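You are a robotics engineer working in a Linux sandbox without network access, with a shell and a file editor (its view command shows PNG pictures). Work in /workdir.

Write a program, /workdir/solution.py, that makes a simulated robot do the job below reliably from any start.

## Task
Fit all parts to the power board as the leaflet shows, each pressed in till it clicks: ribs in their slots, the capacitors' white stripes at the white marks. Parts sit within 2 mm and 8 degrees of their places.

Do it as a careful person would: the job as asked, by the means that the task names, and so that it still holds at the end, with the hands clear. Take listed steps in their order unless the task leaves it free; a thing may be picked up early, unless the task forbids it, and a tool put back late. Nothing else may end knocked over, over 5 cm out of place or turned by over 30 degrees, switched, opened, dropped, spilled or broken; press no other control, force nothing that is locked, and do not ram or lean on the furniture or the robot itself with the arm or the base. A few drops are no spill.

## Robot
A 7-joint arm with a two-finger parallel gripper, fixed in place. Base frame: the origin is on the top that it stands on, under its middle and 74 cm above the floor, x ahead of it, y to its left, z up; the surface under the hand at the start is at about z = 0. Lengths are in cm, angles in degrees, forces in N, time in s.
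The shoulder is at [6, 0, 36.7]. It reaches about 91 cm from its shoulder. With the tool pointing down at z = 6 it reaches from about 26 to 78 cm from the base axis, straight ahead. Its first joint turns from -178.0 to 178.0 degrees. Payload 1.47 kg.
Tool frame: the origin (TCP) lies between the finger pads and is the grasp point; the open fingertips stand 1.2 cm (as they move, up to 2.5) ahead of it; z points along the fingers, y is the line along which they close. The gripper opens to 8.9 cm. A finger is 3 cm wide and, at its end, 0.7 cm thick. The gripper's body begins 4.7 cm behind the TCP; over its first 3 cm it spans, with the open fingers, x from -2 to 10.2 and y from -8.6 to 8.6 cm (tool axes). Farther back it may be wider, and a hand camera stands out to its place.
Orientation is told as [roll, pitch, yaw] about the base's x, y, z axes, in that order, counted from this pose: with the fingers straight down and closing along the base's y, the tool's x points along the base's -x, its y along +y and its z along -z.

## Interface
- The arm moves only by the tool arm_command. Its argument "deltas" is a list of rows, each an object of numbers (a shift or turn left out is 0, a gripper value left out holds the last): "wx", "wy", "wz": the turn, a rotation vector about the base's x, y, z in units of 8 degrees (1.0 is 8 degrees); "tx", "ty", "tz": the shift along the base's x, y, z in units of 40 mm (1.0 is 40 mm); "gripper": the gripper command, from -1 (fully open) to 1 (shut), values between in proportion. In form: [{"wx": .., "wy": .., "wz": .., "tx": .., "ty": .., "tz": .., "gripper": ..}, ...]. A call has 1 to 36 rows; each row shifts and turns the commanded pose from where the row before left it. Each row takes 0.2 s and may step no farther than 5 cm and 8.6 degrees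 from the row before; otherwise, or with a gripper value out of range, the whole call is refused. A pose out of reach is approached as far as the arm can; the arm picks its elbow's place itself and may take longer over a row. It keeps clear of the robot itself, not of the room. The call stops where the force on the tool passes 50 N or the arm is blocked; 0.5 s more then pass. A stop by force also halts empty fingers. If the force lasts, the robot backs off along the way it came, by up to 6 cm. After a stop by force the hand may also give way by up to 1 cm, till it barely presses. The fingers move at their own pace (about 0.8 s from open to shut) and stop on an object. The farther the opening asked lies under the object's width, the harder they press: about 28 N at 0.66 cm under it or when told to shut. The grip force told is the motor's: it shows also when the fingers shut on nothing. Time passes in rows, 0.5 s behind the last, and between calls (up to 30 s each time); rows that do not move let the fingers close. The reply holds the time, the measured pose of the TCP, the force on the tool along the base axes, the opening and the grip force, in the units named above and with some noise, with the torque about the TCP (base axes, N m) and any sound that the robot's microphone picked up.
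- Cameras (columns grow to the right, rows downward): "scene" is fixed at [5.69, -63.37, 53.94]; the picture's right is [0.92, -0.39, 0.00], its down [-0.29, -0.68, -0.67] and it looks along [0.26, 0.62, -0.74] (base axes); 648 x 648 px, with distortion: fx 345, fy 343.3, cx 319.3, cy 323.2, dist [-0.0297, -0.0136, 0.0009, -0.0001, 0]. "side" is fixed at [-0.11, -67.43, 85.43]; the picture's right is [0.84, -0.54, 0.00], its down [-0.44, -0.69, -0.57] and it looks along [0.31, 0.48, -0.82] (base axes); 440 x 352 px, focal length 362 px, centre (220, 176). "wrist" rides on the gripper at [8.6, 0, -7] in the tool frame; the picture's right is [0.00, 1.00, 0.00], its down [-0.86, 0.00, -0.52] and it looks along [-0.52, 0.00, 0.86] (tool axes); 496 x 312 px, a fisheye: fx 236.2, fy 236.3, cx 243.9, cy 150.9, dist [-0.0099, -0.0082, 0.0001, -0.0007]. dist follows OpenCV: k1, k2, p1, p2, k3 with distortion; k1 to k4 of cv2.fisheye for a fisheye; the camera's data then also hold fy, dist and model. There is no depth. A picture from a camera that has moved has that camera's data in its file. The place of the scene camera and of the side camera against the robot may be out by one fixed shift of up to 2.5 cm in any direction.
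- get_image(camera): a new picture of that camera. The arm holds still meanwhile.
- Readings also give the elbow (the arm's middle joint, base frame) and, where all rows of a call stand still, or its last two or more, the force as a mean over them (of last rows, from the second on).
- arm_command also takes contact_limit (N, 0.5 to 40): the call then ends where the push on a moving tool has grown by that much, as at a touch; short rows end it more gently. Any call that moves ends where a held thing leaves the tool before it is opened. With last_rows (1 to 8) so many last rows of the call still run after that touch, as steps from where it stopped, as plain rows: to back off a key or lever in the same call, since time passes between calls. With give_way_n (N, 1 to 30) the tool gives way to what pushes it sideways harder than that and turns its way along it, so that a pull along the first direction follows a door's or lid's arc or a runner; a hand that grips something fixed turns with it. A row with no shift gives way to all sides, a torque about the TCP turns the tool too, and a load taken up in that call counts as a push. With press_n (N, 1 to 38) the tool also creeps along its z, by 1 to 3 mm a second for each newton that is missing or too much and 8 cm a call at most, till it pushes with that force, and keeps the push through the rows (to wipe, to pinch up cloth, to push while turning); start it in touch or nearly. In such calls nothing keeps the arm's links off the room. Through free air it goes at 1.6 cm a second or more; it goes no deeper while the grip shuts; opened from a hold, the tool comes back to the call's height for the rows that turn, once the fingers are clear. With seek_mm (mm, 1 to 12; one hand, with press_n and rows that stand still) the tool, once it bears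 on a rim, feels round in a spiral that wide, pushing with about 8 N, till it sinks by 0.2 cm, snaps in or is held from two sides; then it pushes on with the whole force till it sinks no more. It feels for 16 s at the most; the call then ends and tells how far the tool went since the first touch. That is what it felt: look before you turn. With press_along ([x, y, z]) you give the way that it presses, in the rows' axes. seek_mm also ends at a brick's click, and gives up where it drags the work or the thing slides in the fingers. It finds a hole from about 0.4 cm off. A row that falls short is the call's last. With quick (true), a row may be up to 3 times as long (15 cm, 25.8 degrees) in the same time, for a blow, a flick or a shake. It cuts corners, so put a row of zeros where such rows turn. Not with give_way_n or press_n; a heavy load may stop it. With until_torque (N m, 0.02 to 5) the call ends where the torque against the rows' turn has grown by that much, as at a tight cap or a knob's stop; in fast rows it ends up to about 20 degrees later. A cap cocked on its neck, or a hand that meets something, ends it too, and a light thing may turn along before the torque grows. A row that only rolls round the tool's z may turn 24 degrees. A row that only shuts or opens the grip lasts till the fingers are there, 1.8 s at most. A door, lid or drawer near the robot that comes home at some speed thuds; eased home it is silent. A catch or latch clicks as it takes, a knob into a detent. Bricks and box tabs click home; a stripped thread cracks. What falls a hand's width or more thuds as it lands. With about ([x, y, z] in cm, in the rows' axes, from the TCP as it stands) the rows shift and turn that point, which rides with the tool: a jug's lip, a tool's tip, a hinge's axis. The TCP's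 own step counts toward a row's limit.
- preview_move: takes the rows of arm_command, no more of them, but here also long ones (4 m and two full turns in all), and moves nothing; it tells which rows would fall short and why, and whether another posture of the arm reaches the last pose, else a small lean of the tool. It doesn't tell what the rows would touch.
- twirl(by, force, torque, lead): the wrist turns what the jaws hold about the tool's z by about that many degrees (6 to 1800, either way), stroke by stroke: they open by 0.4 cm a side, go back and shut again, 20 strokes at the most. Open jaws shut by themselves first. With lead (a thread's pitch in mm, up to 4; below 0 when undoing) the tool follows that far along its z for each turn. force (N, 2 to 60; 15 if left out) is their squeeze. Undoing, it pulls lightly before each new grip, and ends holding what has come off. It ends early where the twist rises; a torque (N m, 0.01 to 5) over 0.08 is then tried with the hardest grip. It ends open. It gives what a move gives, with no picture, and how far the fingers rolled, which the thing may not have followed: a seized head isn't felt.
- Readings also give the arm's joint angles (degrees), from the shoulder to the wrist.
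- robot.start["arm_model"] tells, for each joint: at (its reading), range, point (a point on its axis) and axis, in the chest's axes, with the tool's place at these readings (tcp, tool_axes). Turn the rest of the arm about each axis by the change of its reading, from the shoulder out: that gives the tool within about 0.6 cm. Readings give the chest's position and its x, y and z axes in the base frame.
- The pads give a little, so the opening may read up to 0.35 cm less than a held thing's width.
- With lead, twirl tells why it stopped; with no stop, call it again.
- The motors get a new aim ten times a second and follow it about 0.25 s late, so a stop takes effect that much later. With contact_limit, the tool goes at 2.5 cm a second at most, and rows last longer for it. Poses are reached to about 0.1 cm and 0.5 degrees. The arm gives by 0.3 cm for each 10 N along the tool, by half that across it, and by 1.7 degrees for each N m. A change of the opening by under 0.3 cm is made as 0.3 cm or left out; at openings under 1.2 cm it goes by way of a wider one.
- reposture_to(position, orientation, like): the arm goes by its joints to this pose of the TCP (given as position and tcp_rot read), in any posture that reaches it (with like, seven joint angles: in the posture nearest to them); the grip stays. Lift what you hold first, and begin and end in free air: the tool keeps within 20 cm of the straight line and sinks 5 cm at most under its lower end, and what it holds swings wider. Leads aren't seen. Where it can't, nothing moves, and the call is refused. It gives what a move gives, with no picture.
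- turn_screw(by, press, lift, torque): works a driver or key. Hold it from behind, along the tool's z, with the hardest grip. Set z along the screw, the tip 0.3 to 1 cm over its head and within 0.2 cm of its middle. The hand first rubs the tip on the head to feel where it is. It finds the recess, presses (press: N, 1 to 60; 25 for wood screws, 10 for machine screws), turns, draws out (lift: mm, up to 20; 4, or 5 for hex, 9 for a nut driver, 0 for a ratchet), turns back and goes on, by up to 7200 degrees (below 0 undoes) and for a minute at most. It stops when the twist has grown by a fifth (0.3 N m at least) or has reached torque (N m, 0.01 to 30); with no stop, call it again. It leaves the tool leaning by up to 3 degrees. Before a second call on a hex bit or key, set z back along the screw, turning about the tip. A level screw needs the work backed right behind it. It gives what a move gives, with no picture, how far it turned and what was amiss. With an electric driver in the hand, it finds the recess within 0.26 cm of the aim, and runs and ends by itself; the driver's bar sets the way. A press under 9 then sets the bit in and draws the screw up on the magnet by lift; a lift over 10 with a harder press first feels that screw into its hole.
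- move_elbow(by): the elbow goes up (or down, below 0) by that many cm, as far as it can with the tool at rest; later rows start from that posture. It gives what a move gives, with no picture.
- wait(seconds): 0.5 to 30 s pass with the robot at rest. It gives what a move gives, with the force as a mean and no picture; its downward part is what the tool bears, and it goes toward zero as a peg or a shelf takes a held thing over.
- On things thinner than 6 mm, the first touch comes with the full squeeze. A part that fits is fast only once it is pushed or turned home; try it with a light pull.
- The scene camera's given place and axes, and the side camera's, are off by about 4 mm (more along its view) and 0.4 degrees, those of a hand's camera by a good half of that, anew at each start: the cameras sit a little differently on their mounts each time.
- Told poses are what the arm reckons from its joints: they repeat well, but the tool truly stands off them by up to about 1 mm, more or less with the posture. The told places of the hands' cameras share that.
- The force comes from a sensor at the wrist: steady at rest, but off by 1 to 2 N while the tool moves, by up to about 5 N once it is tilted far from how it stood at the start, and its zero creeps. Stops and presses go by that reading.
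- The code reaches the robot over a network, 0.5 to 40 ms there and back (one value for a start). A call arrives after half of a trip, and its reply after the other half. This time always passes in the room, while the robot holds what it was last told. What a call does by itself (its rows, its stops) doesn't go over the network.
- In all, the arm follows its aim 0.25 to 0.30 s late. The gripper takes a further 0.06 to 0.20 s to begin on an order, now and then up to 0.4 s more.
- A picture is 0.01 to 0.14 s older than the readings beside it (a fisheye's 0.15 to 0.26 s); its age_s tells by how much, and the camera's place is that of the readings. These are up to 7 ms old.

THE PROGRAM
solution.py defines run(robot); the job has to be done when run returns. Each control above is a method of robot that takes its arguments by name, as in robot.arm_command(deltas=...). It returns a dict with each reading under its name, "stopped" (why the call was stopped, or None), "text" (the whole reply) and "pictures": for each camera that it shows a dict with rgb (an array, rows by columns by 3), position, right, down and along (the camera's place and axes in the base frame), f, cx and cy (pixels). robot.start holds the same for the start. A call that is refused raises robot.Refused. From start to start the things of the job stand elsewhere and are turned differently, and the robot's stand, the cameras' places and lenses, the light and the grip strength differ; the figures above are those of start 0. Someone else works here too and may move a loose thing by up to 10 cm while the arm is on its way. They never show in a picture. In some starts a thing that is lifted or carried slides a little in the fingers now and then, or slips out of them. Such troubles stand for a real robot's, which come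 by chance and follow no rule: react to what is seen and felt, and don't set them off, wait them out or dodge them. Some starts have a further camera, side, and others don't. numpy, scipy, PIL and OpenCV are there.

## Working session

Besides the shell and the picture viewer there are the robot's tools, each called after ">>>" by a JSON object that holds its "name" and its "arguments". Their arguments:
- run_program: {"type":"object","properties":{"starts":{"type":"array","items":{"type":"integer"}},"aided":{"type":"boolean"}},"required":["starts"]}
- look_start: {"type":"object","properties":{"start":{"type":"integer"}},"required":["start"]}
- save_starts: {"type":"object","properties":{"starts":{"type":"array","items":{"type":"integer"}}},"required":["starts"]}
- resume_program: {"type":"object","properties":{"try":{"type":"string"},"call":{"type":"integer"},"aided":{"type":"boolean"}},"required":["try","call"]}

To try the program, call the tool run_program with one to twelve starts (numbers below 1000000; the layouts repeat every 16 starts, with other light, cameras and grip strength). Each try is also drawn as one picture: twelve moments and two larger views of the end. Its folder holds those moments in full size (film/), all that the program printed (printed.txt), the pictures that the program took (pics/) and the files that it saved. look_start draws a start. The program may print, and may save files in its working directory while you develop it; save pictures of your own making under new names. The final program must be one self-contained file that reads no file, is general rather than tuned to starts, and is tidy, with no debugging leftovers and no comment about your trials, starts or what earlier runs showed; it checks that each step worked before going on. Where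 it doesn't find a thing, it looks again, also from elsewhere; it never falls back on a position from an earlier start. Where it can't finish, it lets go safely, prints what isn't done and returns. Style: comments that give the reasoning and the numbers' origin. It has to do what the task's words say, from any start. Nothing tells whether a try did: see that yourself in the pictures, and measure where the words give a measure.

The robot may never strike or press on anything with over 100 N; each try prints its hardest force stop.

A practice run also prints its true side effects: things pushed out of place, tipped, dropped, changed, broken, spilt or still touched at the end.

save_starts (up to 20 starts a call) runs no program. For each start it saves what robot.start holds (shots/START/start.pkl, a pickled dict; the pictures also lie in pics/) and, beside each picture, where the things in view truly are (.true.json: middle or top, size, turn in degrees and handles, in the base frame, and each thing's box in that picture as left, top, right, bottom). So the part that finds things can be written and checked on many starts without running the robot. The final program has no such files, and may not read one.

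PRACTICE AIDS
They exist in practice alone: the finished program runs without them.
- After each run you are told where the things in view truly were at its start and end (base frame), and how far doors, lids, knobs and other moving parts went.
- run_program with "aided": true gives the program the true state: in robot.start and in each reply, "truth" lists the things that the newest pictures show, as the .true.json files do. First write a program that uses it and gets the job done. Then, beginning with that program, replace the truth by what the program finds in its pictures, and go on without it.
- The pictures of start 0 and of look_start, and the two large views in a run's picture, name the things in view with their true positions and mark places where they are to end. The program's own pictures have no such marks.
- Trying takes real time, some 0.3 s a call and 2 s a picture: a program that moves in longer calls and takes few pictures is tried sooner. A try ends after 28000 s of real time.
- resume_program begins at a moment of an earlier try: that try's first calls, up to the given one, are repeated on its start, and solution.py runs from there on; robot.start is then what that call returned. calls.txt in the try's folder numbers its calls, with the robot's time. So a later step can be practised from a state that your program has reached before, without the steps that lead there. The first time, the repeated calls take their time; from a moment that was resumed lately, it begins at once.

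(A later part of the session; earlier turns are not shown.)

```bash
cd /workdir/dev; cat src/00_head.py src/10_models.py
```

```text
"""Fit the fifteen parts to the power board, in the leaflet's order.

Everything is found by laying solid models over the hand camera's pictures. A part that
lies on its side is taken with a leaning hand, stood up, and taken anew from above; then
it is set into its socket by sight and touch and pressed till it clicks.
Lengths are in cm, angles in degrees, forces in N. A pose is a 4 x 4 matrix.
"""
import functools
import itertools

import cv2
import numpy as np
from scipy import ndimage
from scipy.spatial.transform import Rotation

X, Y, Z = np.eye(3)
DOWN = np.diag([-1.0, 1.0, -1.0])       # the tool's axes at roll = pitch = yaw = 0


class Trouble(Exception):
    """A step didn't work out; the caller looks again and tries another way."""


# ---------------------------------------------------------------------------- poses

def turn(axis, degrees):
    """The rotation matrix about a unit axis."""
    return cv2.Rodrigues(np.radians(degrees) * np.asarray(axis, float))[0]


def pose(at=(0, 0, 0), rotation=None, yaw=0.0):
    T = np.eye(4)
    T[:3, :3] = turn(Z, yaw) if rotation is None else rotation
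    T[:3, 3] = at
    return T


def inverse(T):
    return pose(-T[:3, :3].T @ T[:3, 3], T[:3, :3].T)


def carry(T, points):
    return np.asarray(points, float) @ T[:3, :3].T + T[:3, 3]


def shifted(T, by):
    return pose(T[:3, 3] + by, T[:3, :3])


def nudged(T, step):
    """T shifted by step[:3] and turned about its own origin by step[3:] (radians)."""
    return pose(T[:3, 3] + step[:3], cv2.Rodrigues(np.asarray(step[3:], float))[0] @ T[:3, :3])


def offset(A, B):
    """The step that nudges B to A."""
    return np.r_[A[:3, 3] - B[:3, 3], Rotation.from_matrix(A[:3, :3] @ B[:3, :3].T).as_rotvec()]


def apart(A, B):
    """Distance and angle between two poses."""
    step = offset(A, B)
    return np.linalg.norm(step[:3]), np.degrees(np.linalg.norm(step[3:]))


def unit(v):
    return v / np.maximum(np.linalg.norm(v, axis=-1, keepdims=True), 1e-9)


def heading(v):
    return np.degrees(np.arctan2(v[1], v[0]))


def between(a, b):
    """The angle between two directions."""
    return np.degrees(np.arccos(np.clip(np.sum(unit(a) * unit(b), -1), -1, 1)))


def lean(v):
    return between(v, Z)


def across(a, b):
    """The distance between two places, as seen from above."""
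    return np.linalg.norm(np.subtract(a, b)[..., :2], axis=-1)


def levelled(T):
    return pose(T[:3, 3] * [1, 1, 0], yaw=heading(T[:3, 0]))


CORNERS = np.array(list(itertools.product((-1.0, 1.0), repeat=3)))
QUARTER_TURNS = np.round(Rotation.create_group("O").as_matrix())    # the 24 of a cube


# --------------------------------------------------------------------------- models
# The sizes were measured in close pictures of the things. Colours are as the camera
# shows them on a face turned to the light, in a picture where the table reads TABLE.

TABLE = np.array([120.0, 134.0, 152.0])
BLACK, WHITE, METAL = (50, 50, 54), (225, 225, 222), (175, 178, 184)
GREY, NEST, RESIST, COPPER = (150, 153, 168), (122, 124, 138), (45, 100, 65), (180, 110, 50)
BLUE, GREEN, RED = (45, 70, 170), (70, 170, 85), (175, 48, 52)
ORANGE, YELLOW = (225, 115, 42), (215, 190, 45)


class Solid:
    """A box or, with a bore, a tube round its own z (a cylinder if the bore is 0)."""

    def __init__(self, T, half, colour, bore=None):
        self.T, self.half, self.colour, self.bore = T, np.array(half, float), colour, bore
        self.turned = not np.allclose(T[:3, :3], np.eye(3))

    def placed(self, T):
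        return Solid(T @ self.T, self.half, self.colour, self.bore)

    def hit(self, origin, rays):
        """For rays (3 x ...) from an origin: how far each goes, and which face it meets."""
        o = [origin[k] - self.T[k, 3] for k in range(3)]
        if self.turned:
            R = self.T[:3, :3].astype(np.float32)
            o = [sum(R[j, k] * o[j] for j in range(3)) for k in range(3)]
            rays = np.tensordot(R.T, rays, 1)
        o = [np.float32(v) for v in o]
        half = self.half.astype(np.float32)
        near, far = [], []
        for k in (range(3) if self.bore is None else (2,)):
            per = 1 / (rays[k] + np.float32(1e-12))
            mid, span = -o[k] * per, half[k] * np.abs(per)
            near.append(mid - span)
            far.append(mid + span)
        if self.bore is None:
            t = np.maximum(np.maximum(near[0], near[1]), near[2])
            met = t < np.minimum(np.minimum(far[0], far[1]), far[2])
            face = np.where(t == near[2], 2, t == near[1])
        else:
            flat = rays[0] ** 2 + rays[1] ** 2 + np.float32(1e-12)
            mid = -(o[0] * rays[0] + o[1] * rays[1]) / flat
            miss = (o[0] * rays[1] - o[1] * rays[0]) ** 2 / flat     # squared, from the axis
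            if np.all(flat < 1e-9):
                mid, miss = near[0], o[0] ** 2 + o[1] ** 2
            outer = np.sqrt(np.maximum(half[0] ** 2 - miss, 0) / flat)
            inner = np.sqrt(np.maximum(np.float32(self.bore) ** 2 - miss, 0) / flat)
            t = np.maximum(near[0], mid - outer)
            in_bore = np.abs(t - mid) < inner
            face = np.where(in_bore, 1, 2 * (t == near[0]))
            t = np.where(in_bore, mid + inner, t)
            met = t < np.minimum(far[0], mid + outer)
        return np.where(met & (t > 0), t, np.float32(np.inf)), face


def box(x, y, z, colour):
    """A box; each extent is a pair (from, to) or half a width about 0."""
    low, high = np.array([(-e, e) if np.isscalar(e) else e for e in (x, y, z)], float).T
    return Solid(pose((low + high) / 2), np.abs(high - low) / 2, colour)


def tube(x, y, z, radius, colour, bore=0.0):
    return Solid(pose((x, y, (z[0] + z[1]) / 2)), (radius, radius, (z[1] - z[0]) / 2), colour, bore)


def moved(solids, T):
    return [s.placed(T) for s in solids]


class Model:
    """Solids, with a number and a colour for each one's three faces."""

    def __init__(self, solids):
        self.solids = solids
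        self.corners = np.array([carry(s.T, CORNERS * s.half) for s in solids])
        self.faces = np.arange(3 * len(solids)).reshape(-1, 3)
        self.colours = np.repeat([s.colour for s in solids], 3, axis=0).astype(np.float32)


BANDS = 4       # a lying capacitor's side has so many shades, from its flank to its crest


class Kind(Model):
    """A kind of part. Its origin is the middle of its body, z is up and a rib is at +y.

    half: half its size. hue: the colour that gives it away. foot: half the size of what goes
    into a socket, and how deep it goes. pins: how far they stand out under the body.
    rib: the rib's x. twofold: it fits either way round.
    """

    def __init__(self, name, half, hue, solids, foot, pins=0.0, rib=None, twofold=False):
        super().__init__(solids)
        self.name, self.half, self.hue, self.pins = name, np.array(half, float), hue, pins
        self.foot, self.depth, self.rib, self.twofold = foot[:2], foot[2], rib, twofold
        # On so small a thing, faces of one colour that look the same way are equally bright.
        sorts = [(solid.colour, solid.bore is None) for solid in solids]
        self.faces = self.faces[[sorts.index(sort) for sort in sorts]]
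        self.colours = np.vstack([self.colours, [self.colours[0]] * BANDS])


def capacitor_solids():
    """The sleeve, the lid, the stripe with its tab over the rim and three dashes, and two pins."""
    return [tube(0, 0, (-2.1, 2.42), 1.46, BLUE), tube(0, 0, (-2.1, 2.49), 1.38, BLUE), tube(0, 0, (2.4, 2.5), 1.15, METAL),
            box(0.53, (-1.48, -1.3), (-1.95, 2.47), WHITE), box(0.47, (-1.45, -0.85), (2.4, 2.52), WHITE),
            *[box(0.08, (-1.49, -1.4), (z - 0.28, z + 0.28), BLACK) for z in (-0.95, 0.23, 1.41)],
            *[box(0.09, (y - 0.08, y + 0.08), (-2.5, -2.1), METAL) for y in (-0.5, 0.5)]]


def choke_solids():
    ring = [tube(0, 0, (-0.42, 0.42), 1.72, COPPER, bore=0.84), tube(0, 0, (-0.7, 0.7), 1.6, COPPER, bore=0.8)]
    pins = [box((x - 0.08, x + 0.08), (y - 0.08, y + 0.08), (-2.4, -1.97), METAL)
            for x in (-1.33, 1.33) for y in (-0.41, 0.41)]
    return [box(1.88, 1.0, (-1.97, -1.11), BLACK), *moved(ring, pose((0, 0, 0.6), turn(X, 90))), *pins]


def relay_solids():
    blades = [box((x - 0.31, x + 0.31), (y - 0.05, y + 0.05), (-1.9, -0.98), METAL)
              for x in (-0.81, 0.81) for y in (-0.6, 0.6)]
    return [box(1.39, 1.19, (-0.98, 1.86), BLACK), box(0.18, (1.1, 1.42), (-0.96, 1.79), WHITE), *blades]


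def card_solids(colour):
    """The card, its plug, the chip on its front and the rib on the plug's back."""
    return [box(2.57, 0.1, (-1.07, 2.3), colour), box(2.2, 0.35, (-2.3, -1.07), BLACK),
            box(0.95, (-0.4, 0), (-0.47, 0.73), BLACK), box((-1.35, -1.05), (0.35, 0.55), (-2.3, -1.15), GREY)]


def fuse_solids(colour):
    return [box(1.44, 0.4, (-0.05, 1.7), colour),
            *[box((x - 0.4, x + 0.4), 0.04, (-1.7, -0.05), METAL) for x in (-0.8, 0.8)]]


def terminal_solids(ways):
    """A terminal block has a sunk screw on top and a wire hole in front for each way, 1 apart."""
    solids = [box(0.5 * ways + 0.11, 0.62, 1.48, GREEN), box(0.17, (0.62, 0.85), (-1.42, 1.32), GREEN)]
    for x in np.arange(ways) - (ways - 1) / 2:
        solids += [tube(x, 0, (1.4, 1.51), 0.27, METAL), tube(x, 0, (1.4, 1.49), 0.33, BLACK),
                   box((x - 0.29, x + 0.29), (-0.63, -0.5), (0.08, 0.84), BLACK)]
    return solids


CAPACITOR = Kind("capacitor", (1.5, 1.5, 2.5), "blue", capacitor_solids(), (1.5, 1.5, 1.33), 0.4)
CHOKE = Kind("ring choke", (1.9, 1.0, 2.4), "copper", choke_solids(), (1.9, 1.0, 1.07), 0.43, twofold=True)
RELAY = Kind("relay", (1.4, 1.2, 1.9), "black", relay_solids(), (1.4, 1.2, 1.65), 0.92, rib=0.0)
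CONTROL, DRIVER = (Kind(name, (2.6, 0.35, 2.3), hue, card_solids(colour), (2.2, 0.35, 0.9), rib=-1.2)
                   for name, hue, colour in (("control card", "blue", BLUE), ("driver card", "red", RED)))
FUSE_20, FUSE_40 = (Kind(name, (1.45, 0.4, 1.7), hue, fuse_solids(colour), (1.45, 0.4, 1.86), 1.65, twofold=True)
                    for name, hue, colour in (("yellow fuse", "yellow", YELLOW), ("orange fuse", "copper", ORANGE)))
SHORT, LONG = (Kind(name, (0.5 * ways + 0.12, 0.65, 1.5), "green", terminal_solids(ways),
                    (0.5 * ways + 0.12, 0.65, 1.08), rib=0.0)
               for name, ways in (("short terminal block", 2), ("long terminal block", 3)))
KINDS = (CAPACITOR, CHOKE, RELAY, CONTROL, DRIVER, FUSE_20, FUSE_40, SHORT, LONG)
HUES = sorted({kind.hue for kind in KINDS})


class Socket:
    """A socket of the board or a nest of a kitting block; floor is its pose in their frame.

    Its walls are 0.2 thick and leave 0.08 of play each side.
    """

    def __init__(self, kind, floor, colour, fitted=True):
        self.kind, self.floor = kind, floor
        self.seat = floor @ pose((0, 0, kind.half[2]))      # the pose of a part that is home
        (a, b), z = np.add(kind.foot, 0.08), (0, kind.depth)
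        if kind is CAPACITOR:
            solids = [tube(0, 0, z, a + 0.27, colour, bore=a - 0.02)]
            hull, shade = tube(0, 0, z, a + 0.27, colour), tube(0, 0, (0, 0.02), a, colour)
            marks = [box(0.48, (-1.87, -1.61), (0, z[1] + 0.02), WHITE), box(0.5, (-2.46, -1.94), 0.01, WHITE)]
        else:
            backs = [a] if kind.rib is None else [(-a, kind.rib - 0.21), (kind.rib + 0.21, a)]
            solids = [box((s * a, s * (a + 0.2)), b + 0.2, z, colour) for s in (-1, 1)]
            solids += [box(a, (-b - 0.2, -b), z, colour)] + [box(x, (b, b + 0.2), z, colour) for x in backs]
            hull, shade = box(a + 0.2, b + 0.2, z, colour), box(a, b, 0.02, colour)
            marks = [box(a, b, 0.02, BLACK)]
            marks += [box((x - 0.25, x + 0.25), 0.1, 0.05, METAL) for x in (-0.46 * a, 0.46 * a)]
        self.solids = moved(solids + (marks if fitted else [shade]), floor)
        self.hull = hull.placed(floor)


class Fixture(Model):
    """The board or a kitting block. Its origin is on the table, under its middle."""

    def __init__(self, name, frame, sockets):
        super().__init__(frame + [solid for socket in sockets for solid in socket.solids])
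        self.name, self.frame, self.sockets = name, frame, sockets
        self.hull = frame + [socket.hull for socket in sockets]


def on_board(kind, x, y, colour):
    return Socket(kind, pose((x, y, 2.4)), colour)


def on_block(kind, x, y, yaw=0):
    return Socket(kind, pose((x, y, 0.9), yaw=yaw), NEST, fitted=False)


# The board as the leaflet draws it, capacitors at the back, its sockets in the leaflet's order.
BOARD = Fixture("board", [box(13.4, 8.1, (0, 0.6), METAL), box(12, 7.3, (2.2, 2.4), RESIST),
                          box((-12.95, -11.5), 8.1, (2.2, 2.64), METAL), box((11.5, 12.95), 8.1, (2.2, 2.64), METAL)],
                [*[on_board(CAPACITOR, x, 4.8, BLACK) for x in (-9.2, -5.0, -0.8, 3.4)],
                 on_board(CHOKE, 8.6, 4.8, WHITE),
                 on_board(RELAY, -8.8, -0.2, BLACK), on_board(RELAY, -4.4, -0.2, BLACK),
                 on_board(CONTROL, 1.4, -0.2, WHITE), on_board(DRIVER, 8.0, -0.2, WHITE),
                 on_board(FUSE_20, -4.4, -3.2, BLACK), on_board(FUSE_40, -9.2, -3.2, BLACK),
                 on_board(FUSE_40, -9.2, -5.9, BLACK), on_board(FUSE_40, -4.4, -5.9, BLACK),
                 on_board(SHORT, 2.2, -4.4, GREEN), on_board(LONG, 8.0, -4.4, GREEN)])
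PLATE = box(6.6, 9.2, (0, 0.9), GREY)
RING_BLOCK = Fixture("block with the ring nests", [PLATE],
                     [*[on_block(CAPACITOR, x, y) for x, y in ((-4.2, 6.2), (0, 6.2), (4.2, 6.2), (-4.2, 0))],
                      on_block(CHOKE, 2.15, 0), on_block(RELAY, -2.95, -5.95), on_block(RELAY, 2.95, -5.95, 90)])
CARD_BLOCK = Fixture("block with the cards", [PLATE],
                     [on_block(DRIVER, -3.2, 6.2), on_block(CONTROL, 3.2, 6.2), on_block(FUSE_20, 3.2, 1.9),
                      *[on_block(FUSE_40, x, y) for x, y in ((-3.2, 1.9), (-3.2, -2.2), (3.2, -2.2))],
                      on_block(LONG, -3.2, -6.4), on_block(SHORT, 3.2, -6.4)])
```

```bash
cd /workdir/dev; cat src/30_arm.py
```

```text
# ------------------------------------------------------------------------------ arm

WIDEST = 8.88
CAMERA = pose((8.6, 0, -7), np.array([[0, 1, 0], [-0.8568, 0, -0.5156], [-0.5156, 0, 0.8568]]).T)


def tip_reach(opening):
    """How far the fingertips stand ahead of the TCP: they swing on links (from pictures)."""
    return np.interp(opening, (0, 1.3, 2.2, 3.1, 4.4, 6.7, WIDEST), (2.43, 2.53, 2.53, 2.48, 2.37, 1.96, 1.23))


def finger_solids(inner, outer):
    """The space that the fingers sweep between two openings, in the tool frame."""
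    tip = max(tip_reach(inner), tip_reach(outer))
    return [box(1.5, (s * inner / 2, s * (outer / 2 + thick)), (tip - back, tip - front), BLACK)
            for s in (-1, 1) for thick, front, back in ((0.68, 0, 1.7), (1.3, 1.7, 4.2))]


def bulk_solids(opening):
    """The four links and the body's front; then body, wrist and camera (from the scene camera)."""
    links = [box(1.6, (s * opening / 2, s * (opening / 2 + out)), z, BLACK)
             for s in (-1, 1) for out, z in ((2.6, (-3.4, -1.5)), (4.2, (-7.5, -3.4)))]
    return [*links, box(2.5, 5.5, (-8, -4.7), WHITE), box(3.7, 5.2, (-18, -8), WHITE), box(3.7, 3.7, (-26, -18), WHITE),
            box((-5.4, -2.5), 1.7, (-12.5, -8), BLACK), box((3.7, 8), 1, (-13, -8.5), BLACK),
            box(1.6, 1.6, (-2.6, 0.3), BLACK).placed(CAMERA)]


def skin(solids, spacing):
    """Points all over the outside of the solids' boxes."""
    points = []
    for s in solids:
        grid = np.array(list(itertools.product(*[np.linspace(-1, 1, int(2 * h / spacing) + 2) for h in s.half])))
        grid = grid[np.abs(grid).max(1) > 0.999]
        if s.bore is not None:
            grid[:, :2] /= np.maximum(np.hypot(grid[:, :1], grid[:, 1:2]), 1)
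        points.append(carry(s.T, grid * s.half))
    return np.vstack(points)


def carry_all(poses, points):
    """Points (n x 3) under each of many poses (m x 4 x 4)."""
    return points @ np.swapaxes(poses[:, :3, :3], 1, 2) + poses[:, None, :3, 3]


@functools.lru_cache(maxsize=None)
def hand_points(inner, outer):
    return skin(finger_solids(inner, outer), 0.6), skin(bulk_solids(outer), 2.0)


class Room:
    """A map of the height of everything. What is clear of it can also go straight up."""

    CELL, SPAN = 0.15, 105

    def __init__(self, solids):
        size = int(2 * self.SPAN / self.CELL)
        self.maps = {0: np.zeros((size, size), np.float32)}
        for solid in solids:
            i, j = self.cells(carry(solid.T, CORNERS * solid.half))
            window = np.s_[i.min():i.max() + 1, j.min():j.max() + 1]
            x, y = (np.mgrid[window] + 0.5) * self.CELL - self.SPAN
            drop, _ = solid.hit((x, y, 200.0), np.float32(-Z).reshape(3, 1, 1))
            np.maximum(self.maps[0][window], 200 - drop, out=self.maps[0][window])

    def cells(self, points):
        return [np.clip(((points[..., k] + self.SPAN) / self.CELL).astype(int), 0, len(self.maps[0]) - 1)
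                for k in (0, 1)]

    def height(self, points, within=0.0):
        """The greatest height within that distance of each point."""
        n = int(round(within / self.CELL))
        if n not in self.maps:
            self.maps[n] = cv2.dilate(self.maps[0], np.ones((2 * n + 1, 2 * n + 1), np.uint8))
        return self.maps[n][tuple(self.cells(points))]

    def clear(self, poses, points, beside, below):
        placed = carry_all(poses, points)
        return np.all(placed[..., 2] >= self.height(placed, beside) + below, 1)

    def takes_hand(self, tools, inner, outer, margin):
        """Which tool poses keep the fingers a margin off everything, and the rest further."""
        fingers, bulk = hand_points(round(inner, 1), round(outer, 1))
        ok = self.clear(tools, fingers, margin, max(0.17, 0.7 * margin))
        ok[ok] = self.clear(tools[ok], bulk, 0.45 + margin, 0.35 + margin)
        return ok

    def takes_arm(self, joints):
        """joints: the places of the seven joints, for many postures. A link's radius is 5.5."""
        share = np.linspace(0, 1, 6)[:, None, None, None]
        ends = joints[:, [3, 4, 6]]
        along = ends[:, :2] * share + ends[:, 1:] * (1 - share)
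        return np.all(along[..., 2] >= self.height(along, 5.5) + 6.5, (0, 2))


def turns(axis, degrees):
    return Rotation.from_rotvec(np.radians(degrees)[..., None] * axis).as_matrix()


class Chain:
    """The arm's kinematics. Stretched upright, its joints turn about z, y, z, y, z, y, z."""

    def __init__(self, start):
        model, chest = start["arm_model"], pose(start["chest position"], np.array(start["chest axes"]).T)
        self.zero = np.array(model["at"])
        self.points = carry(chest, model["point"])
        self.axes = unit(np.array(model["axis"]) @ chest[:3, :3].T)
        self.tool = chest @ pose(model["tcp"], Rotation.from_matrix(np.array(model["tool_axes"]).T).as_matrix())
        tools, joints = self.forward(np.zeros((1, 7)))
        self.upright, (self.shoulder, elbow, wrist) = tools[0], joints[0, [1, 3, 4]]
        self.upper, self.fore, self.hand = elbow - self.shoulder, wrist - elbow, tools[0, :3, 3] - wrist
        # Ten degrees inside the ranges; further where the arm would be straight or fold on itself.
        self.low, self.high = np.array(model["range"]).T + [[10], [-10]]
        self.low[3], self.high[3], self.low[4], self.high[4] = 32, 153, -140, 140

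    def forward(self, postures):
        """The tool's pose and the joints' places for each posture."""
        T, joints = np.tile(np.eye(4), (len(postures), 1, 1)), []
        for point, axis, angle in zip(self.points, self.axes, (postures - self.zero).T):
            joints.append(carry_all(T, point[None])[:, 0])
            T[:, :3, :3] = T[:, :3, :3] @ turns(axis, angle)
            T[:, :3, 3] = joints[-1] - T[:, :3, :3] @ point
        return T @ self.tool, np.stack(joints, 1)

    def postures(self, tool, step=4.0):
        """All postures that reach a pose, for the last joint taken in steps.

        That joint fixes the wrist's place, whose distance fixes the elbow's bend; the
        forearm must then be square to the sixth axis, which leaves two solutions.
        """
        q7 = np.tile(np.arange(self.low[6], self.high[6], step), 2)
        R6 = tool[:3, :3] @ self.upright[:3, :3].T @ turns(Z, -q7)
        span = tool[:3, 3] - R6 @ self.hand - self.shoulder
        a, b = np.linalg.norm(self.upper), np.linalg.norm(self.fore)
        bend = (np.sum(span ** 2, 1) - a * a - b * b) / (2 * a * b)
        q4 = np.degrees(np.arccos(np.clip(bend, -1, 1))) + heading(self.upper[::-2]) - heading(self.fore[::-2])
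        local = turns(Y, -q4) @ self.upper + self.fore
        span6 = np.einsum("nji,nj->ni", R6, span)
        ratio = local[:, 2] / np.hypot(span6[:, 0], span6[:, 2])
        branch = np.repeat([1, -1], len(q7) // 2)
        q6 = np.degrees(branch * np.arccos(np.clip(ratio, -1, 1)) - np.arctan2(span6[:, 0], span6[:, 2]))
        R5 = R6 @ turns(Y, -q6)
        span5 = np.einsum("nji,nj->ni", R5, span)
        q5 = heading(local.T) - heading(span5.T)
        R3 = R5 @ turns(Z, -q5) @ turns(Y, -q4)
        q1, q3 = np.degrees(np.arctan2(R3[:, 1, 2], R3[:, 0, 2])), np.degrees(np.arctan2(R3[:, 2, 1], -R3[:, 2, 0]))
        q2, mirrored = lean(R3[:, :, 2]), np.abs(q3) > 90
        q = np.stack([q1 + 180 * mirrored, np.where(mirrored, -q2, q2), q3 + 180 * mirrored, q4, q5, q6, q7], 1)
        q = (q + 180) % 360 - 180
        return q[(np.abs(bend) < 1) & (np.abs(ratio) < 1) & np.all((q >= self.low) & (q <= self.high), 1)]

    def best(self, tool, room, near=None, step=4.0):
        """The easiest posture for a pose and its cost, or (None, inf)."""
        q = self.postures(tool, step)
        if len(q):
            q = q[room.takes_arm(self.forward(q)[1])]
        if not len(q):
            return None, np.inf
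        cost = np.sum((q[:, [2, 4]] / [90, 90]) ** 2, 1)
        cost += np.sum(((q[:, [3, 5, 6]] - [95, 45, 0]) / [60, 100, 165]) ** 4, 1)
        # Keep the elbow from behind the base, and leave it some bend in hand to lift the tool.
        cost += np.maximum(-25 - q[:, 1], 0) / 15 + np.maximum(np.abs(q[:, 3] - 93) - 53, 0) / 7
        if near is not None:
            cost += np.abs(q - near).max(1) / 100
        return q[cost.argmin()], cost.min()


def line(A, B, pace=4.5, swing=8.0):
    """Poses from after A to B, a row apart."""
    distance, angle = apart(B, A)
    n = max(1, int(np.ceil(max(distance / pace, angle / swing))))
    return np.array([nudged(A, offset(B, A) * k / n) for k in range(1, n + 1)])


class Arm:
    """Moves the hand. aim: the commanded pose. load: points of what it holds (tool frame).
    clicks: how many the microphone has heard. zero: what the force sensor reads in free air."""

    def __init__(self, robot):
        self.robot, self.chain = robot, Chain(robot.start)
        self.opening, self.load, self.clicks, self.dice = WIDEST, None, 0, np.random.default_rng(0)
        self.note(robot.start)
        self.aim, self.zero = self.tool, self.force

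    def note(self, reply):
        turned = Rotation.from_euler("xyz", reply["tcp_rot"], degrees=True).as_matrix()
        self.tool, self.joints = pose(reply["position"], turned @ DOWN), np.array(reply["joint angles"])
        self.width, self.grip = reply["gripper_width"], reply["grip_force"]
        self.force = np.array(reply.get("mean force", reply["contact_force"]))
        self.clicks += any(row.startswith("heard") and ("snap" in row or "click" in row)
                           for row in reply["text"].splitlines())
        self.stopped = reply["stopped"]

    def follow(self, poses, rest=0, **options):
        """Go through poses a row each, then rest for some rows; tells why it was stopped."""
        grip = float(np.clip(1 - 2 * self.opening / WIDEST, -1, 1))
        steps = [offset(B, A) / np.repeat([4, np.radians(8)], 3) for A, B in zip([self.aim, *poses], poses)]
        rows = [dict(zip(("tx", "ty", "tz", "wx", "wy", "wz"), map(float, step)), gripper=grip) for step in steps]
        rows += [{"gripper": grip}] * rest
        for first in range(0, len(rows), 36):
            self.note(self.robot.arm_command(deltas=rows[first:first + 36], **options))
            if self.stopped:
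                break
        self.aim = self.tool if self.stopped or "press_n" in options else [self.aim, *poses][-1]
        return self.stopped

    def glide(self, target, pace=4.5, **options):
        return self.follow(line(self.aim, target, pace), **options)

    def settle(self, target):
        """Correct what is off by more than the arm's own steps allow (0.12 cm, 0.5 degrees)."""
        for _ in range(3):
            error = offset(self.tool, target)
            off = np.abs(error) > np.repeat([0.085, np.radians(0.45)], 3)
            if not off.any():
                break
            self.aim = nudged(target, np.where(off, error, offset(self.aim, target)))
            self.must(self.glide(target, rest=1))

    def set_opening(self, opening):
        self.opening = min(opening, WIDEST)
        self.follow([], rest=1)

    def press(self, force, **options):
        """Push down gently, giving way sideways so that a part can follow its socket."""
        force = float(np.clip(self.zero[2] + force, 1, 38))
        return self.follow([], rest=6, press_n=force, press_along=[0, 0, -1], give_way_n=1, **options)

    def seek(self, force, width):
        """Feel round for a hole, width mm wide; tells whether the part has sunk into one."""
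        clicks, stopped = self.clicks, self.press(force, seek_mm=width)
        if not stopped:
            self.press(1)
        return self.clicks > clicks or "sank" in (stopped or "")

    def bear_down(self, force, lowest):
        """Push straight down till a click, or up to a force, or till the tool is as low as that.

        The arm gives by 1 cm for 13 N and creeps outward by half as much, which would tip a
        part over. So it goes in steps that allow for this, each making good the last one's
        drift and yielding by 1 cm for 30 N from the side.
        """
        start, clicks = self.tool, self.clicks
        down = -Z - 0.5 * unit((start[:3, 3] - self.chain.shoulder) * [1, 1, 0])
        for _ in range(20):
            felt = self.force - self.zero
            if self.clicks > clicks or felt[2] > force or self.tool[2, 3] < lowest:
                break
            step = offset(start, self.tool) * [0.7, 0.7, 0, 0.7, 0.7, 0.7]
            step[:3] += felt * [0.7, 0.7, 0] / 30 + down * np.clip((force - felt[2]) / 25, 0.15, 0.4)
            if self.follow([nudged(self.aim, step)], rest=2):
                break
        self.glide(self.tool, pace=1.0, rest=1)

    @staticmethod
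    def must(stopped):
        if stopped:
            raise Trouble(stopped)

    def free(self, tools, room, margin):
        widths = (self.width, self.width) if self.load is not None else sorted((self.width, self.opening))
        ok = room.takes_hand(tools, *widths, margin)
        return ok.all() and (self.load is None or room.clear(tools, self.load, margin, margin).all())

    def climb(self, tool, posture, room):
        """The way up from a pose: (clearance of hand and load, pose, posture) every 2 cm.
        Where the arm would fold or stretch too far it also leads outward or inward."""
        points = np.vstack([*hand_points(2.0, 2.0)] + ([] if self.load is None else [self.load]))
        way = [(carry(tool, points)[:, 2].min(), tool, posture)]
        while way[-1][0] < 30:
            clearance, tool, posture = way[-1]
            easier = unit((tool[:3, 3] - self.chain.shoulder) * [1, 1, 0]) * np.sign(posture[3] - 90)
            for aside in (0, 1, 2.5, 4):
                higher = shifted(tool, 2 * Z + aside * easier)
                reached = self.nearest(higher, posture, 35)
                if reached is not None and (not aside or self.free(line(tool, higher, 1.0), room, 0.15)):
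                    way.append((clearance + 2, higher, reached))
                    break
            else:
                break
        return way

    def travel(self, target, room, lifts=2):
        """Go to a pose: up, across as low as is safe (what slips out falls less far), down."""
        goal, _ = self.chain.best(target, room, self.joints, step=1.0)
        if goal is None:
            raise Trouble("out of reach")
        ways = self.climb(self.aim, self.joints, room), self.climb(target, goal, room)
        for height in (1.5, 3.5, 6.5, 9.5, 14, 20, 30):
            up, down = (way[:1 + sum(step[0] < height for step in way)] for way in ways)
            (_, start, first), (_, end, last) = up[-1], down[-1]
            lift, sink = [step[1] for step in up[1:]], [step[1] for step in down[-2::-1]]
            straight = self.nearest(end, first, 45)
            if straight is not None and np.abs(straight - last).max() < 25:
                if self.free(line(start, end, 1.0, 2.0), room, 1.0):
                    # The arm follows late, so it waits a row at each corner.
                    return self.must(self.follow(lift + lift[-1:] + [*line(start, end), end] + sink, rest=1))
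            route = self.route(first, last, room, tries=0 if height < 6 else 30 if height < 30 else 150)
            if route:
                if lift or self.load is None and abs(self.width - self.opening) > 0.3:
                    self.must(self.follow(lift, rest=1))
                for posture in route:
                    self.swing(posture)
                return self.must(self.follow([*line(self.aim, end)] + sink, rest=1))
        if not lifts or ways[0][-1][0] >= 30:
            raise Trouble("no free way")
        # Near the ends of its joints the robot may still find a way up that climb doesn't.
        self.glide(shifted(self.tool, 4 * Z), pace=1.0, rest=1)
        self.aim = self.tool
        return self.travel(target, room, lifts - 1)

    def nearest(self, tool, posture, within):
        """The posture that rows would lead to from a given one, if one is within so many degrees."""
        q = self.chain.postures(tool, step=1.0)
        change = np.linalg.norm(q - posture, axis=1)
        return q[change.argmin()] if len(q) and change.min() < within else None

    def sweep(self, first, last):
        return self.chain.forward(np.linspace(first, last, int(np.abs(last - first).max() / 2) + 2))

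    def passes(self, first, last, room):
        tools, joints = self.sweep(first, last)
        return room.takes_arm(joints).all() and self.free(tools, room, 1.2)

    def route(self, first, last, room, tries):
        """Postures to pass on a free way. Where the tool would dip or swing wide on the direct
        one, some are tried at random beside it, the nearest first."""
        if self.passes(first, last, room):
            return [last]
        if not (self.passes(first, first, room) and self.passes(last, last, room)):
            return None
        for spread in np.linspace(5, 25, 150)[:tries]:
            shares = np.sort(self.dice.uniform(0.1, 0.9, (1 + (spread > 12), 1)), 0)
            aside = spread * self.dice.normal(size=7) * [0.5, 1, 0.5, 1, 0.5, 1, 0.3]
            stops = [first, *np.clip(first + shares * (last - first) + aside, self.chain.low, self.chain.high), last]
            if all(self.passes(a, b, room) for a, b in zip(stops, stops[1:])):
                return stops[1:]
        return None

    def swing(self, posture, depth=0):
        """Go by the joints; in halves where the robot would find the tool's way too curved."""
        tools, _ = self.sweep(self.joints, posture)
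        places = tools[:, :3, 3]
        astray = np.linalg.norm(places - np.linspace(places[0], places[-1], len(places)), axis=1).max()
        if depth >= 3 or astray < 15 and places[:, 2].min() > min(places[0, 2], places[-1, 2]) - 3:
            angles = Rotation.from_matrix(tools[-1, :3, :3] @ DOWN).as_euler("xyz", degrees=True)
            try:
                self.note(self.robot.reposture_to(position=places[-1].tolist(), orientation=angles.tolist(),
                                                  like=posture.tolist()))
                self.aim = self.tool if self.stopped else tools[-1]
                return self.must(self.stopped)
            except self.robot.Refused as refusal:
                if depth >= 3:
                    raise Trouble(str(refusal)) from refusal
        self.swing((self.joints + posture) / 2, depth + 1)
        return self.swing(posture, depth + 1)
```

```bash
cd /workdir/dev; cat src/55_plan.py src/60_hand.py
```

```text
# ------------------------------------------------------------------------- planning

@functools.lru_cache(maxsize=None)
def grasps_of(kind):
    """The ways to hold a kind of part: the tool's poses in its frame, the widths, and costs.

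    Both pads must bear, well inside their edges, on the widest thing between them. A wide
    patch near the part's middle holds best; pins and blades are a last resort.
    """
    points, found = skin(kind.solids, 0.2), []
    for closing, first, extra in ((X, Z, 0), (Z, X, 1.5), (Y, Z, 0))[:3 - (kind is CAPACITOR)]:
        for angle in range(0, 360, 15):
            ahead = turn(closing, angle) @ first
            R = np.array([np.cross(closing, ahead), closing, ahead]).T
            x, y, z = (points @ R).T
            for side, deep in itertools.product(np.linspace(-1.2, 1.2, 5), np.arange(-1.5, 2.2, 0.2)):
                within = np.minimum(np.minimum(1.5 - np.abs(x - side), deep - z), z - deep + 3.8)
                if within.max() < 0.2:
                    continue
                faces = y[within > -0.12].min(), y[within > -0.12].max()
                patches = [np.c_[x, z][(within > 0.15) & (np.abs(y - face) < 0.04)] for face in faces]
                if min(map(len, patches)) < 4:
                    continue
                hold, middles = min(np.sqrt(p.var(0).sum()) for p in patches), [p.mean(0) for p in patches]
                if hold > 0.22 and across(*middles) < 0.6:
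                    width, middle = faces[1] - faces[0], np.mean(middles, 0)
                    G = pose(R @ (side, np.mean(faces), deep - tip_reach(width)), R)
                    cost = extra + 0.6 / hold + 0.2 * np.linalg.norm(middle) + 0.4 * abs(side - middle[0])
                    found += [(G @ pose(yaw=flip), round(width, 1), cost) for flip in (0, 180)]
    return tuple(np.array(column) for column in zip(*found))


def roll_of(part):
    """The turn about its axis that brings a lying capacitor's y up."""
    return pose(yaw=heading(part.T[2, :2]) - 90 if part.kind is CAPACITOR else 0)


def grasps_on(part):
    """A capacitor is round: lying, it's held about level; on end, from any side."""
    G, widths, costs = grasps_of(part.kind)
    if part.kind is not CAPACITOR:
        return G, widths, costs
    if abs(part.T[2, 2]) < 0.9:
        spins = [(roll_of(part) @ pose(yaw=yaw), abs(yaw) / 20) for yaw in (0, -20, 20)]
    else:
        steep = G[:, 2, 2] * np.sign(part.T[2, 2]) < (-0.8 if part.T[2, 2] > 0 else -0.4)
        G, widths, costs = G[steep], widths[steep], costs[steep]
        spins = [(pose(yaw=yaw), 0) for yaw in range(0, 180, 15)]
    return (np.vstack([spin @ G for spin, _ in spins]), np.tile(widths, len(spins)),
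            np.hstack([costs + extra for _, extra in spins]))


MARGINS, TIGHTNESS = (0, 0.1, 0.25, 0.4, 0.6), (1e3, 2.5, 0.9, 0.3, 0)      # cm, and what each costs


def opening_for(width, margin):
    return width + 2 * margin + 0.3


def margins_at(room, tools, widths):
    """The widest margin that the hand keeps at each pose, opened by as much; 0 for none."""
    kept = np.zeros(len(tools))
    for width in np.unique(widths):
        left = np.flatnonzero(widths == width)
        for margin in MARGINS[1:]:
            left = left[room.takes_hand(tools[left], width, opening_for(width, margin), margin)]
            kept[left] = margin
    return kept


def way_out(tool):
    """The steepest way up along which the pads keep their distance from a part's sides."""
    return unit(Z - tool[2, 1] * tool[:3, 1])


class Move:
    """A grasp G (the tool in the part's frame) with its margin, and the goal that it serves."""

    def __init__(self, cost, part, G, width, margin, goal):
        self.cost, self.part, self.G, self.width, self.margin, self.goal = cost, part, G, width, margin, goal


class Planner:
    """Chooses grasps and goals. failed: tool poses at which a grasp has gone wrong."""

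    def __init__(self, bench):
        self.bench, self.chain, self.failed = bench, bench.arm.chain, []

    def effort(self, tool, room):
        posture, cost = self.chain.best(tool, room, step=8.0)
        if posture is not None and posture[3] > 130:    # a folded arm must also be able to rise
            cost = max(cost, self.chain.best(shifted(tool, 5 * Z), room, step=8.0)[1])
        return cost / 2

    def next_move(self, part, socket, without=()):
        """Into the socket if it stands upright; else stand it up; else lay it where that can be done."""
        room = self.bench.room(without=(part, *without))
        move = self.seat(part, socket, room) if lean(part.T[:3, 2]) < 20 else None
        if move is None:
            move = self.choose(part, self.stands(part, room), room, base=4)
        return self.lay_aside(part, room) if move is None or move.cost > 13 and self.lay_aside(part, room) else move

    def seat(self, part, socket, room):
        seat = self.bench.places[BOARD] @ socket.seat
        seats = [Goal(seat @ pose(yaw=yaw), 0, BOARD, socket, True) for yaw in (0, 180)[:1 + part.kind.twofold]]
        return self.choose(part, seats, room, steepest=31)

    def parkings(self, part, hold, origin):
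        """Goals at which a part that is in the hand can be got rid of, its old place first."""
        room, grasp = self.bench.room(), (inverse(hold)[None], np.round([self.bench.arm.width], 1), np.zeros(1))
        part.T = self.bench.arm.tool @ hold
        for goals in itertools.chain([[origin], self.stands(part, room)], self.beds(part, room)):
            move = self.choose(part, goals, room, grasps=grasp)
            if move:
                yield move.goal

    def lay_aside(self, part, room):
        moves = [self.choose(part, goals, room, base=8) for goals in self.beds(part, room)]
        return min(filter(None, moves), key=lambda move: move.cost, default=None)

    def stands(self, part, room):
        """Places to stand a part up. A capacitor is too unsteady on its pins without a ring round it."""
        if part.kind is not CAPACITOR:
            return [Goal(pose(spot + part.kind.half[2] * Z, yaw=yaw), cost / 2)
                    for spot, cost in self.bench.spots(room) for yaw in range(0, 360, 30)]
        goals = []
        for fixture, place in self.bench.places.items():
            for socket in fixture.sockets:
                seat = place @ socket.seat
                empty = room.height(seat[:3, 3], 1.0) < seat[2, 3] - 1 and across(seat[:3, 3], part.T[:3, 3]) > 1
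                if socket.kind is CAPACITOR and empty:
                    above = min(self.effort(pose(seat[:3, 3] + 3 * Z, turn(Z, yaw) @ DOWN), room) for yaw in (0, 120, 240))
                    cost = min(above, 5) + 4 * (fixture is BOARD)
                    goals += [Goal(seat @ pose(yaw=yaw), cost, fixture, socket) for yaw in range(0, 360, 24)]
        return goals

    def beds(self, part, room):
        """For each side that a part can lie on, places where a leaning hand can take it up."""
        spots, points = self.bench.spots(room), skin(part.kind.solids, 1.0)
        sides = [(turn(X, 90), 0), (turn(X, -90), 1.5 * (part.kind.rib is not None)), (turn(Y, 90), 1.5), (turn(Y, -90), 1.5)]
        for R, extra in sides[:2] if part.kind in (CHOKE, CONTROL, DRIVER) else sides:
            goals, height = [], -(points @ R[2]).min()
            for (spot, cost), yaw in itertools.product(spots, range(0, 360, 45)):
                T = pose(spot + height * Z, turn(Z, yaw) @ R)
                leaning = pose(spot + 3 * Z, turn(Z, heading(-T[:3, 2])) @ turn(Y, -58) @ DOWN)
                goals.append(Goal(T @ inverse(roll_of(part)), extra + cost / 2 + self.effort(leaning, room)))
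            yield goals

    def choose(self, part, goals, room, steepest=70, base=0, grasps=None):
        """The cheapest move to one of the goals (which all lean alike), or None."""
        if not goals:
            return None
        G, widths, costs = grasps or grasps_on(part)
        leans = [lean(-(T @ G)[:, :3, 2]) for T in (part.T, goals[0].T)]
        able = (leans[0] < 70) & (leans[1] < steepest) & (np.abs((part.T @ G)[:, 2, 1]) < 0.65)
        costs = base + costs + (leans[0] / 60) ** 2 + (leans[1] / 10 if steepest < 45 else (leans[1] / 45) ** 2)
        G, widths, costs = G[able], widths[able], costs[able]
        tools = part.T @ G
        margins = margins_at(room, tools, widths)
        for n in np.flatnonzero((margins > 0) & (np.abs(tools[:, 2, 1]) > 0.1)):
            path = line(tools[n], shifted(tools[n], 3 * way_out(tools[n])), 1.0)
            margins[n] = min(margins[n], margins_at(room, path, np.full(len(path), widths[n])).min())
        costs += np.interp(margins, MARGINS, TIGHTNESS)
        for tool in self.failed:
            near = np.linalg.norm(tools[:, :3, 3] - tool[:3, 3], axis=1) < 2.5
            costs += 2 * (near & (np.einsum("nij,ij->n", tools[:, :3, :3], tool[:3, :3]) > 2.88))
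        # Grasps that point the same way cost the arm about the same.
        ways = np.unique(np.round(G[:, :3, :3], 2).reshape(-1, 9) + 0.0, axis=0, return_inverse=True)[1].ravel()
        for way in np.unique(ways[margins > 0]):
            same = np.flatnonzero(ways == way)
            costs[same] += self.effort(tools[same[costs[same].argmin()]], room)
        best = Move(100, *[None] * 5)
        for goal in sorted(goals, key=lambda goal: goal.cost):
            left, tried = np.flatnonzero(costs + goal.cost < best.cost), set()
            totals = costs[left] + goal.cost + np.interp(margins_at(room, goal.T @ G[left], widths[left]), MARGINS, TIGHTNESS)
            for total, n in sorted(zip(totals, left)):
                if total < best.cost and ways[n] not in tried:
                    tried.add(ways[n])
                    total += self.effort(goal.T @ G[n], room)
                    if total < best.cost:
                        best = Move(total, part, G[n], widths[n], margins[n], goal)
        return best if best.part else None


# ------------------------------------------------------------------------- handling

class Hand:
    """Takes, carries, sets down and presses. hold: the held part's pose in the tool frame.
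    origin: where it was taken from."""

    def __init__(self, bench):
        self.bench, self.arm, self.eye = bench, bench.arm, bench.eye
        self.part = self.hold = self.width = self.origin = None

    def holds(self):
        return self.part is not None and self.arm.width > 0.5 * self.width

    def last_look(self, part):
        """The shift to where the part is seen from just over it; it may have been moved meanwhile."""
        view, others = self.eye.snap(), self.bench.solids(without=part)
        matches = watching([view], part.kind, part.T, others, 0.05, 0.6)
        if not matches:
            return 0 * Z
        fit = align(matches, part.T, CLOSING_IN, (part.T, UNTURNED))
        shift, aside = weighed(view, part.T[:3, 3], fit.T[:3, 3], np.diag([0.15, 0.15, 0.04]) ** 2)
        # A part in its place gives a share under 0.55 and lies under 0.4 aside. One that
        # has been found there again after such a doubt just shows badly from here.
        lenience = 0.15 * part.doubted
        if fit.share > 0.6 + lenience or fit.edges < 0.38 - lenience or aside > 0.45 + lenience:
            part.doubted += 1
            raise Trouble("it isn't where it was")
        return shift * [1, 1, 0]

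    def grasp(self, move):
        arm, bench, part = self.arm, self.bench, move.part
        tool = part.T @ move.G
        tips = carry(tool, hand_points(2.0, 2.0)[0])[:, 2].min()
        rise = max(3, carry(part.T, part.kind.corners)[..., 2].max() + 1 - tips) * way_out(tool)
        arm.opening = opening_for(move.width, move.margin)
        arm.travel(shifted(tool, rise), bench.room())
        part.T = shifted(part.T, self.last_look(part))
        tool = part.T @ move.G
        arm.must(arm.glide(shifted(tool, 0.8 * rise), rest=1))
        part.studied = False
        if arm.glide(tool, pace=0.5, contact_limit=6, rest=1):
            raise Trouble("the fingers met something")
        arm.settle(tool)
        arm.set_opening(0)
        if abs(arm.width - move.width) > 0.3 + 0.03 * move.width:
            gripped = arm.width
            arm.set_opening(max(opening_for(move.width, move.margin), gripped + 0.4))
            raise Trouble(f"the grip is {gripped:.2f} wide, not {move.width:.2f}")
        # The pads centre it and square it up; what is off in their plane stays so.
        planned, axis = inverse(move.G), move.G[2, :3] * (part.kind is CAPACITOR)
        off = offset(inverse(arm.tool) @ part.T, planned)
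        bench.parts.remove(part)
        self.part, self.width = part, arm.width
        self.set_hold(nudged(planned, off * [1, 0, 1, 0, 1, 0] + np.r_[0, 0, 0, axis * (axis @ off[3:])]))

    def take(self, move):
        arm, part = self.arm, move.part
        self.grasp(move)
        self.origin = self.bench.nest_at(part.T[:3, 3], [part.kind]) or Goal(part.T)
        self.origin.T = part.T
        if arm.glide(shifted(arm.aim, 2.4 * Z), pace=0.4, contact_limit=14, rest=1):
            raise Trouble("it doesn't come up freely")

    def set_hold(self, hold):
        self.hold, self.arm.load = hold, carry(hold, skin(self.part.kind.solids, 0.8))

    def check_hold(self, view):
        """See how the part sits in the fingers: it may have slid down or tipped in the pads' plane.
        A single picture easily mistakes how it's tipped, so only a clear gain counts for that."""
        if not self.holds():
            raise Trouble("it has slipped out")
        kind, tool = self.part.kind, self.arm.tool
        T, axes, up = tool @ self.hold, tool[:3, :3], way_out(tool)
        matches = watching([view], kind, T, self.bench.solids(), 0.05, 1.2)
        starts = [shifted(T, -slide * up) for slide in (0, 0.8)]
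        fit = min((align(matches, start, CLOSING_IN, (start, UNTURNED)) for start in starts), key=lambda fit: fit.left)
        tipped = align(matches, fit.T, CLOSING_IN, (fit.T, belief([0.5, 0.5, 0.5, 0.05, 15, 0.05], axes)))
        if apart(tipped.T, T)[1] > 7 and tipped.left < 0.8 * fit.left:
            fit = tipped
        spread = axes @ np.diag([0.1, 0.02, 0.1]) ** 2 @ axes.T + 0.25 ** 2 * np.outer(up, up)
        shift, aside = weighed(view, T[:3, 3], fit.T[:3, 3], spread)
        if fit.share < FITS + 0.12:
            self.set_hold(inverse(tool) @ pose(T[:3, 3] + shift, fit.T[:3, :3] if fit is tipped else T[:3, :3]))
        return fit, tipped, aside

    def check_socket(self, view, goal):
        """The goal as this picture shows it, which cancels the arm's own error at this posture."""
        place, at = self.bench.places[goal.fixture], goal.socket.floor[:3, 3]
        near = Model(goal.fixture.frame + [solid for socket in goal.fixture.sockets
                                           if across(socket.floor[:3, 3], at) < 7.5 for solid in socket.solids])
        others = self.bench.solids(without=goal.fixture) + moved(self.part.kind.solids, self.arm.tool @ self.hold)
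        match = Match(view, near, place, others, slack=0.5)
        fit = align([match], place, CLOSING_IN[1:], (place, belief([0.15, 0.15, 0.03, 0.05, 0.05, 0.3])), True)
        T = fit.T @ inverse(place) @ goal.T
        return shifted(goal.T, (T - goal.T)[:3, 3] * [1, 1, 0]), fit

    def approach(self, goal):
        """Bring the part down on its goal till it touches; gives the goal's pose as seen from there."""
        arm, room = self.arm, self.bench.room()
        rim = goal.socket.kind.depth if goal.socket else 0
        arm.travel(shifted(goal.T, (rim + 1.5) * Z) @ inverse(self.hold), room)
        for _ in range(3):
            view, before, arm.zero = self.eye.snap(), self.hold, arm.force
            self.check_hold(view)
            T = self.check_socket(view, goal)[0] if goal.socket else goal.T
            shift, tip = apart(self.hold, before)
            if shift < 0.3 and tip < 4:
                break
            arm.must(arm.glide(shifted(T, (rim + 1.5) * Z) @ inverse(self.hold), rest=1))
        if not room.takes_hand((T @ inverse(self.hold))[None], self.width, self.width + 0.3, 0)[0]:
            raise Trouble("the way it sits in the fingers leaves them no room")
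        over = shifted(T, (rim + 0.5) * Z) @ inverse(self.hold)
        if not arm.glide(over, pace=0.4, contact_limit=4, rest=1):
            arm.settle(over)
            arm.glide(shifted(arm.aim, -(rim + 1.3) * Z), pace=0.15, contact_limit=3)
        if not self.holds():
            raise Trouble("it has slipped out")
        return T

    def height_over(self, T):
        return (self.arm.tool @ self.hold)[2, 3] - T[2, 3]

    def enter(self, goal, force):
        """Bring the part into its socket or nest, or on to the table; gives the goal's true pose."""
        arm, kind = self.arm, self.part.kind
        for width in (3, 5, 7):
            T = self.approach(goal)
            if goal.socket is None:
                down = self.height_over(T) < 0.8
            else:
                down = self.height_over(T) < kind.depth - kind.pins - 0.5 and not goal.final or arm.seek(force, width)
            if down:
                return T
            arm.must(arm.glide(shifted(arm.aim, (kind.depth + 1 - self.height_over(T)) * Z), pace=0.5))
        raise Trouble("it doesn't go down there")

    def set_down(self, goal):
        part = self.part
        part.T = self.enter(goal, 9)
        # What stands flat stays as it's put; a capacitor may lean in its nest, and anything may roll.
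        part.studied = part.sure and goal.T[2, 2] > 0.99 and part.kind is not CAPACITOR
        part.doubted = 0
        self.let_go()

    def let_go(self):
        """Open as far as there is room, and rise."""
        arm = self.arm
        if self.part:
            margin = margins_at(self.bench.room(), arm.tool[None], np.round([arm.width], 1))[0]
            arm.set_opening(opening_for(arm.width, margin))
            self.bench.parts.append(self.part)
        self.part = arm.load = None
        arm.glide(shifted(arm.aim, 3.5 * way_out(arm.tool)), pace=0.8, rest=1)

    def insert(self, goal):
        """Into the board's socket, and home. At 25 to 33 N a part slides in the grip; what
        needs more is pressed with the fingertips."""
        arm, part, clicks = self.arm, self.part, self.arm.clicks
        T = self.enter(goal, 14)
        if arm.clicks == clicks:
            arm.bear_down(38, (T @ inverse(self.hold))[2, 3] - 0.15)
        part.T = self.bench.places[BOARD] @ goal.socket.seat
        self.let_go()
        if arm.clicks == clicks:
            self.press_home(part)
        if arm.clicks == clicks:
            raise Trouble("it didn't click")
        part.socket = goal.socket

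    def press_home(self, part):
        """Press on its top with the shut fingertips; a card's edge must lie across their seam."""
        arm, room = self.arm, self.bench.room(without=[part])
        top = carry(part.T, part.kind.half[2] * Z)
        yaws = (90, 270, 60, 120, 240, 300) if part.kind in (CONTROL, DRIVER) else range(0, 360, 30)
        tools = np.array([pose(top + tip_reach(0) * Z, part.T[:3, :3] @ turn(Z, yaw) @ DOWN) for yaw in yaws])
        costs = np.interp(margins_at(room, tools, np.zeros(len(tools))), MARGINS, TIGHTNESS)
        costs += [arm.chain.best(tool, room, arm.joints)[1] for tool in tools]
        tool = tools[costs.argmin()]
        arm.set_opening(0)
        arm.travel(shifted(tool, 1.8 * Z), self.bench.room())
        arm.settle(shifted(tool, 1.8 * Z))
        arm.zero = arm.force
        if arm.glide(shifted(arm.aim, -2.2 * Z), pace=0.2, contact_limit=3):
            arm.bear_down(42, tool[2, 3] - 0.4)
        arm.glide(shifted(arm.aim, 3 * Z), pace=0.8, rest=1)

    def twist(self, move):
        """Turn a capacitor in its socket."""
        part = move.part
        self.grasp(move)
        part.T = pose(part.T[:3, 3], move.goal.T[:3, :3])
        self.arm.must(self.arm.follow(line(self.arm.aim, part.T @ inverse(self.hold), swing=2), rest=2))
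        part.T = move.goal.T
        self.let_go()
```

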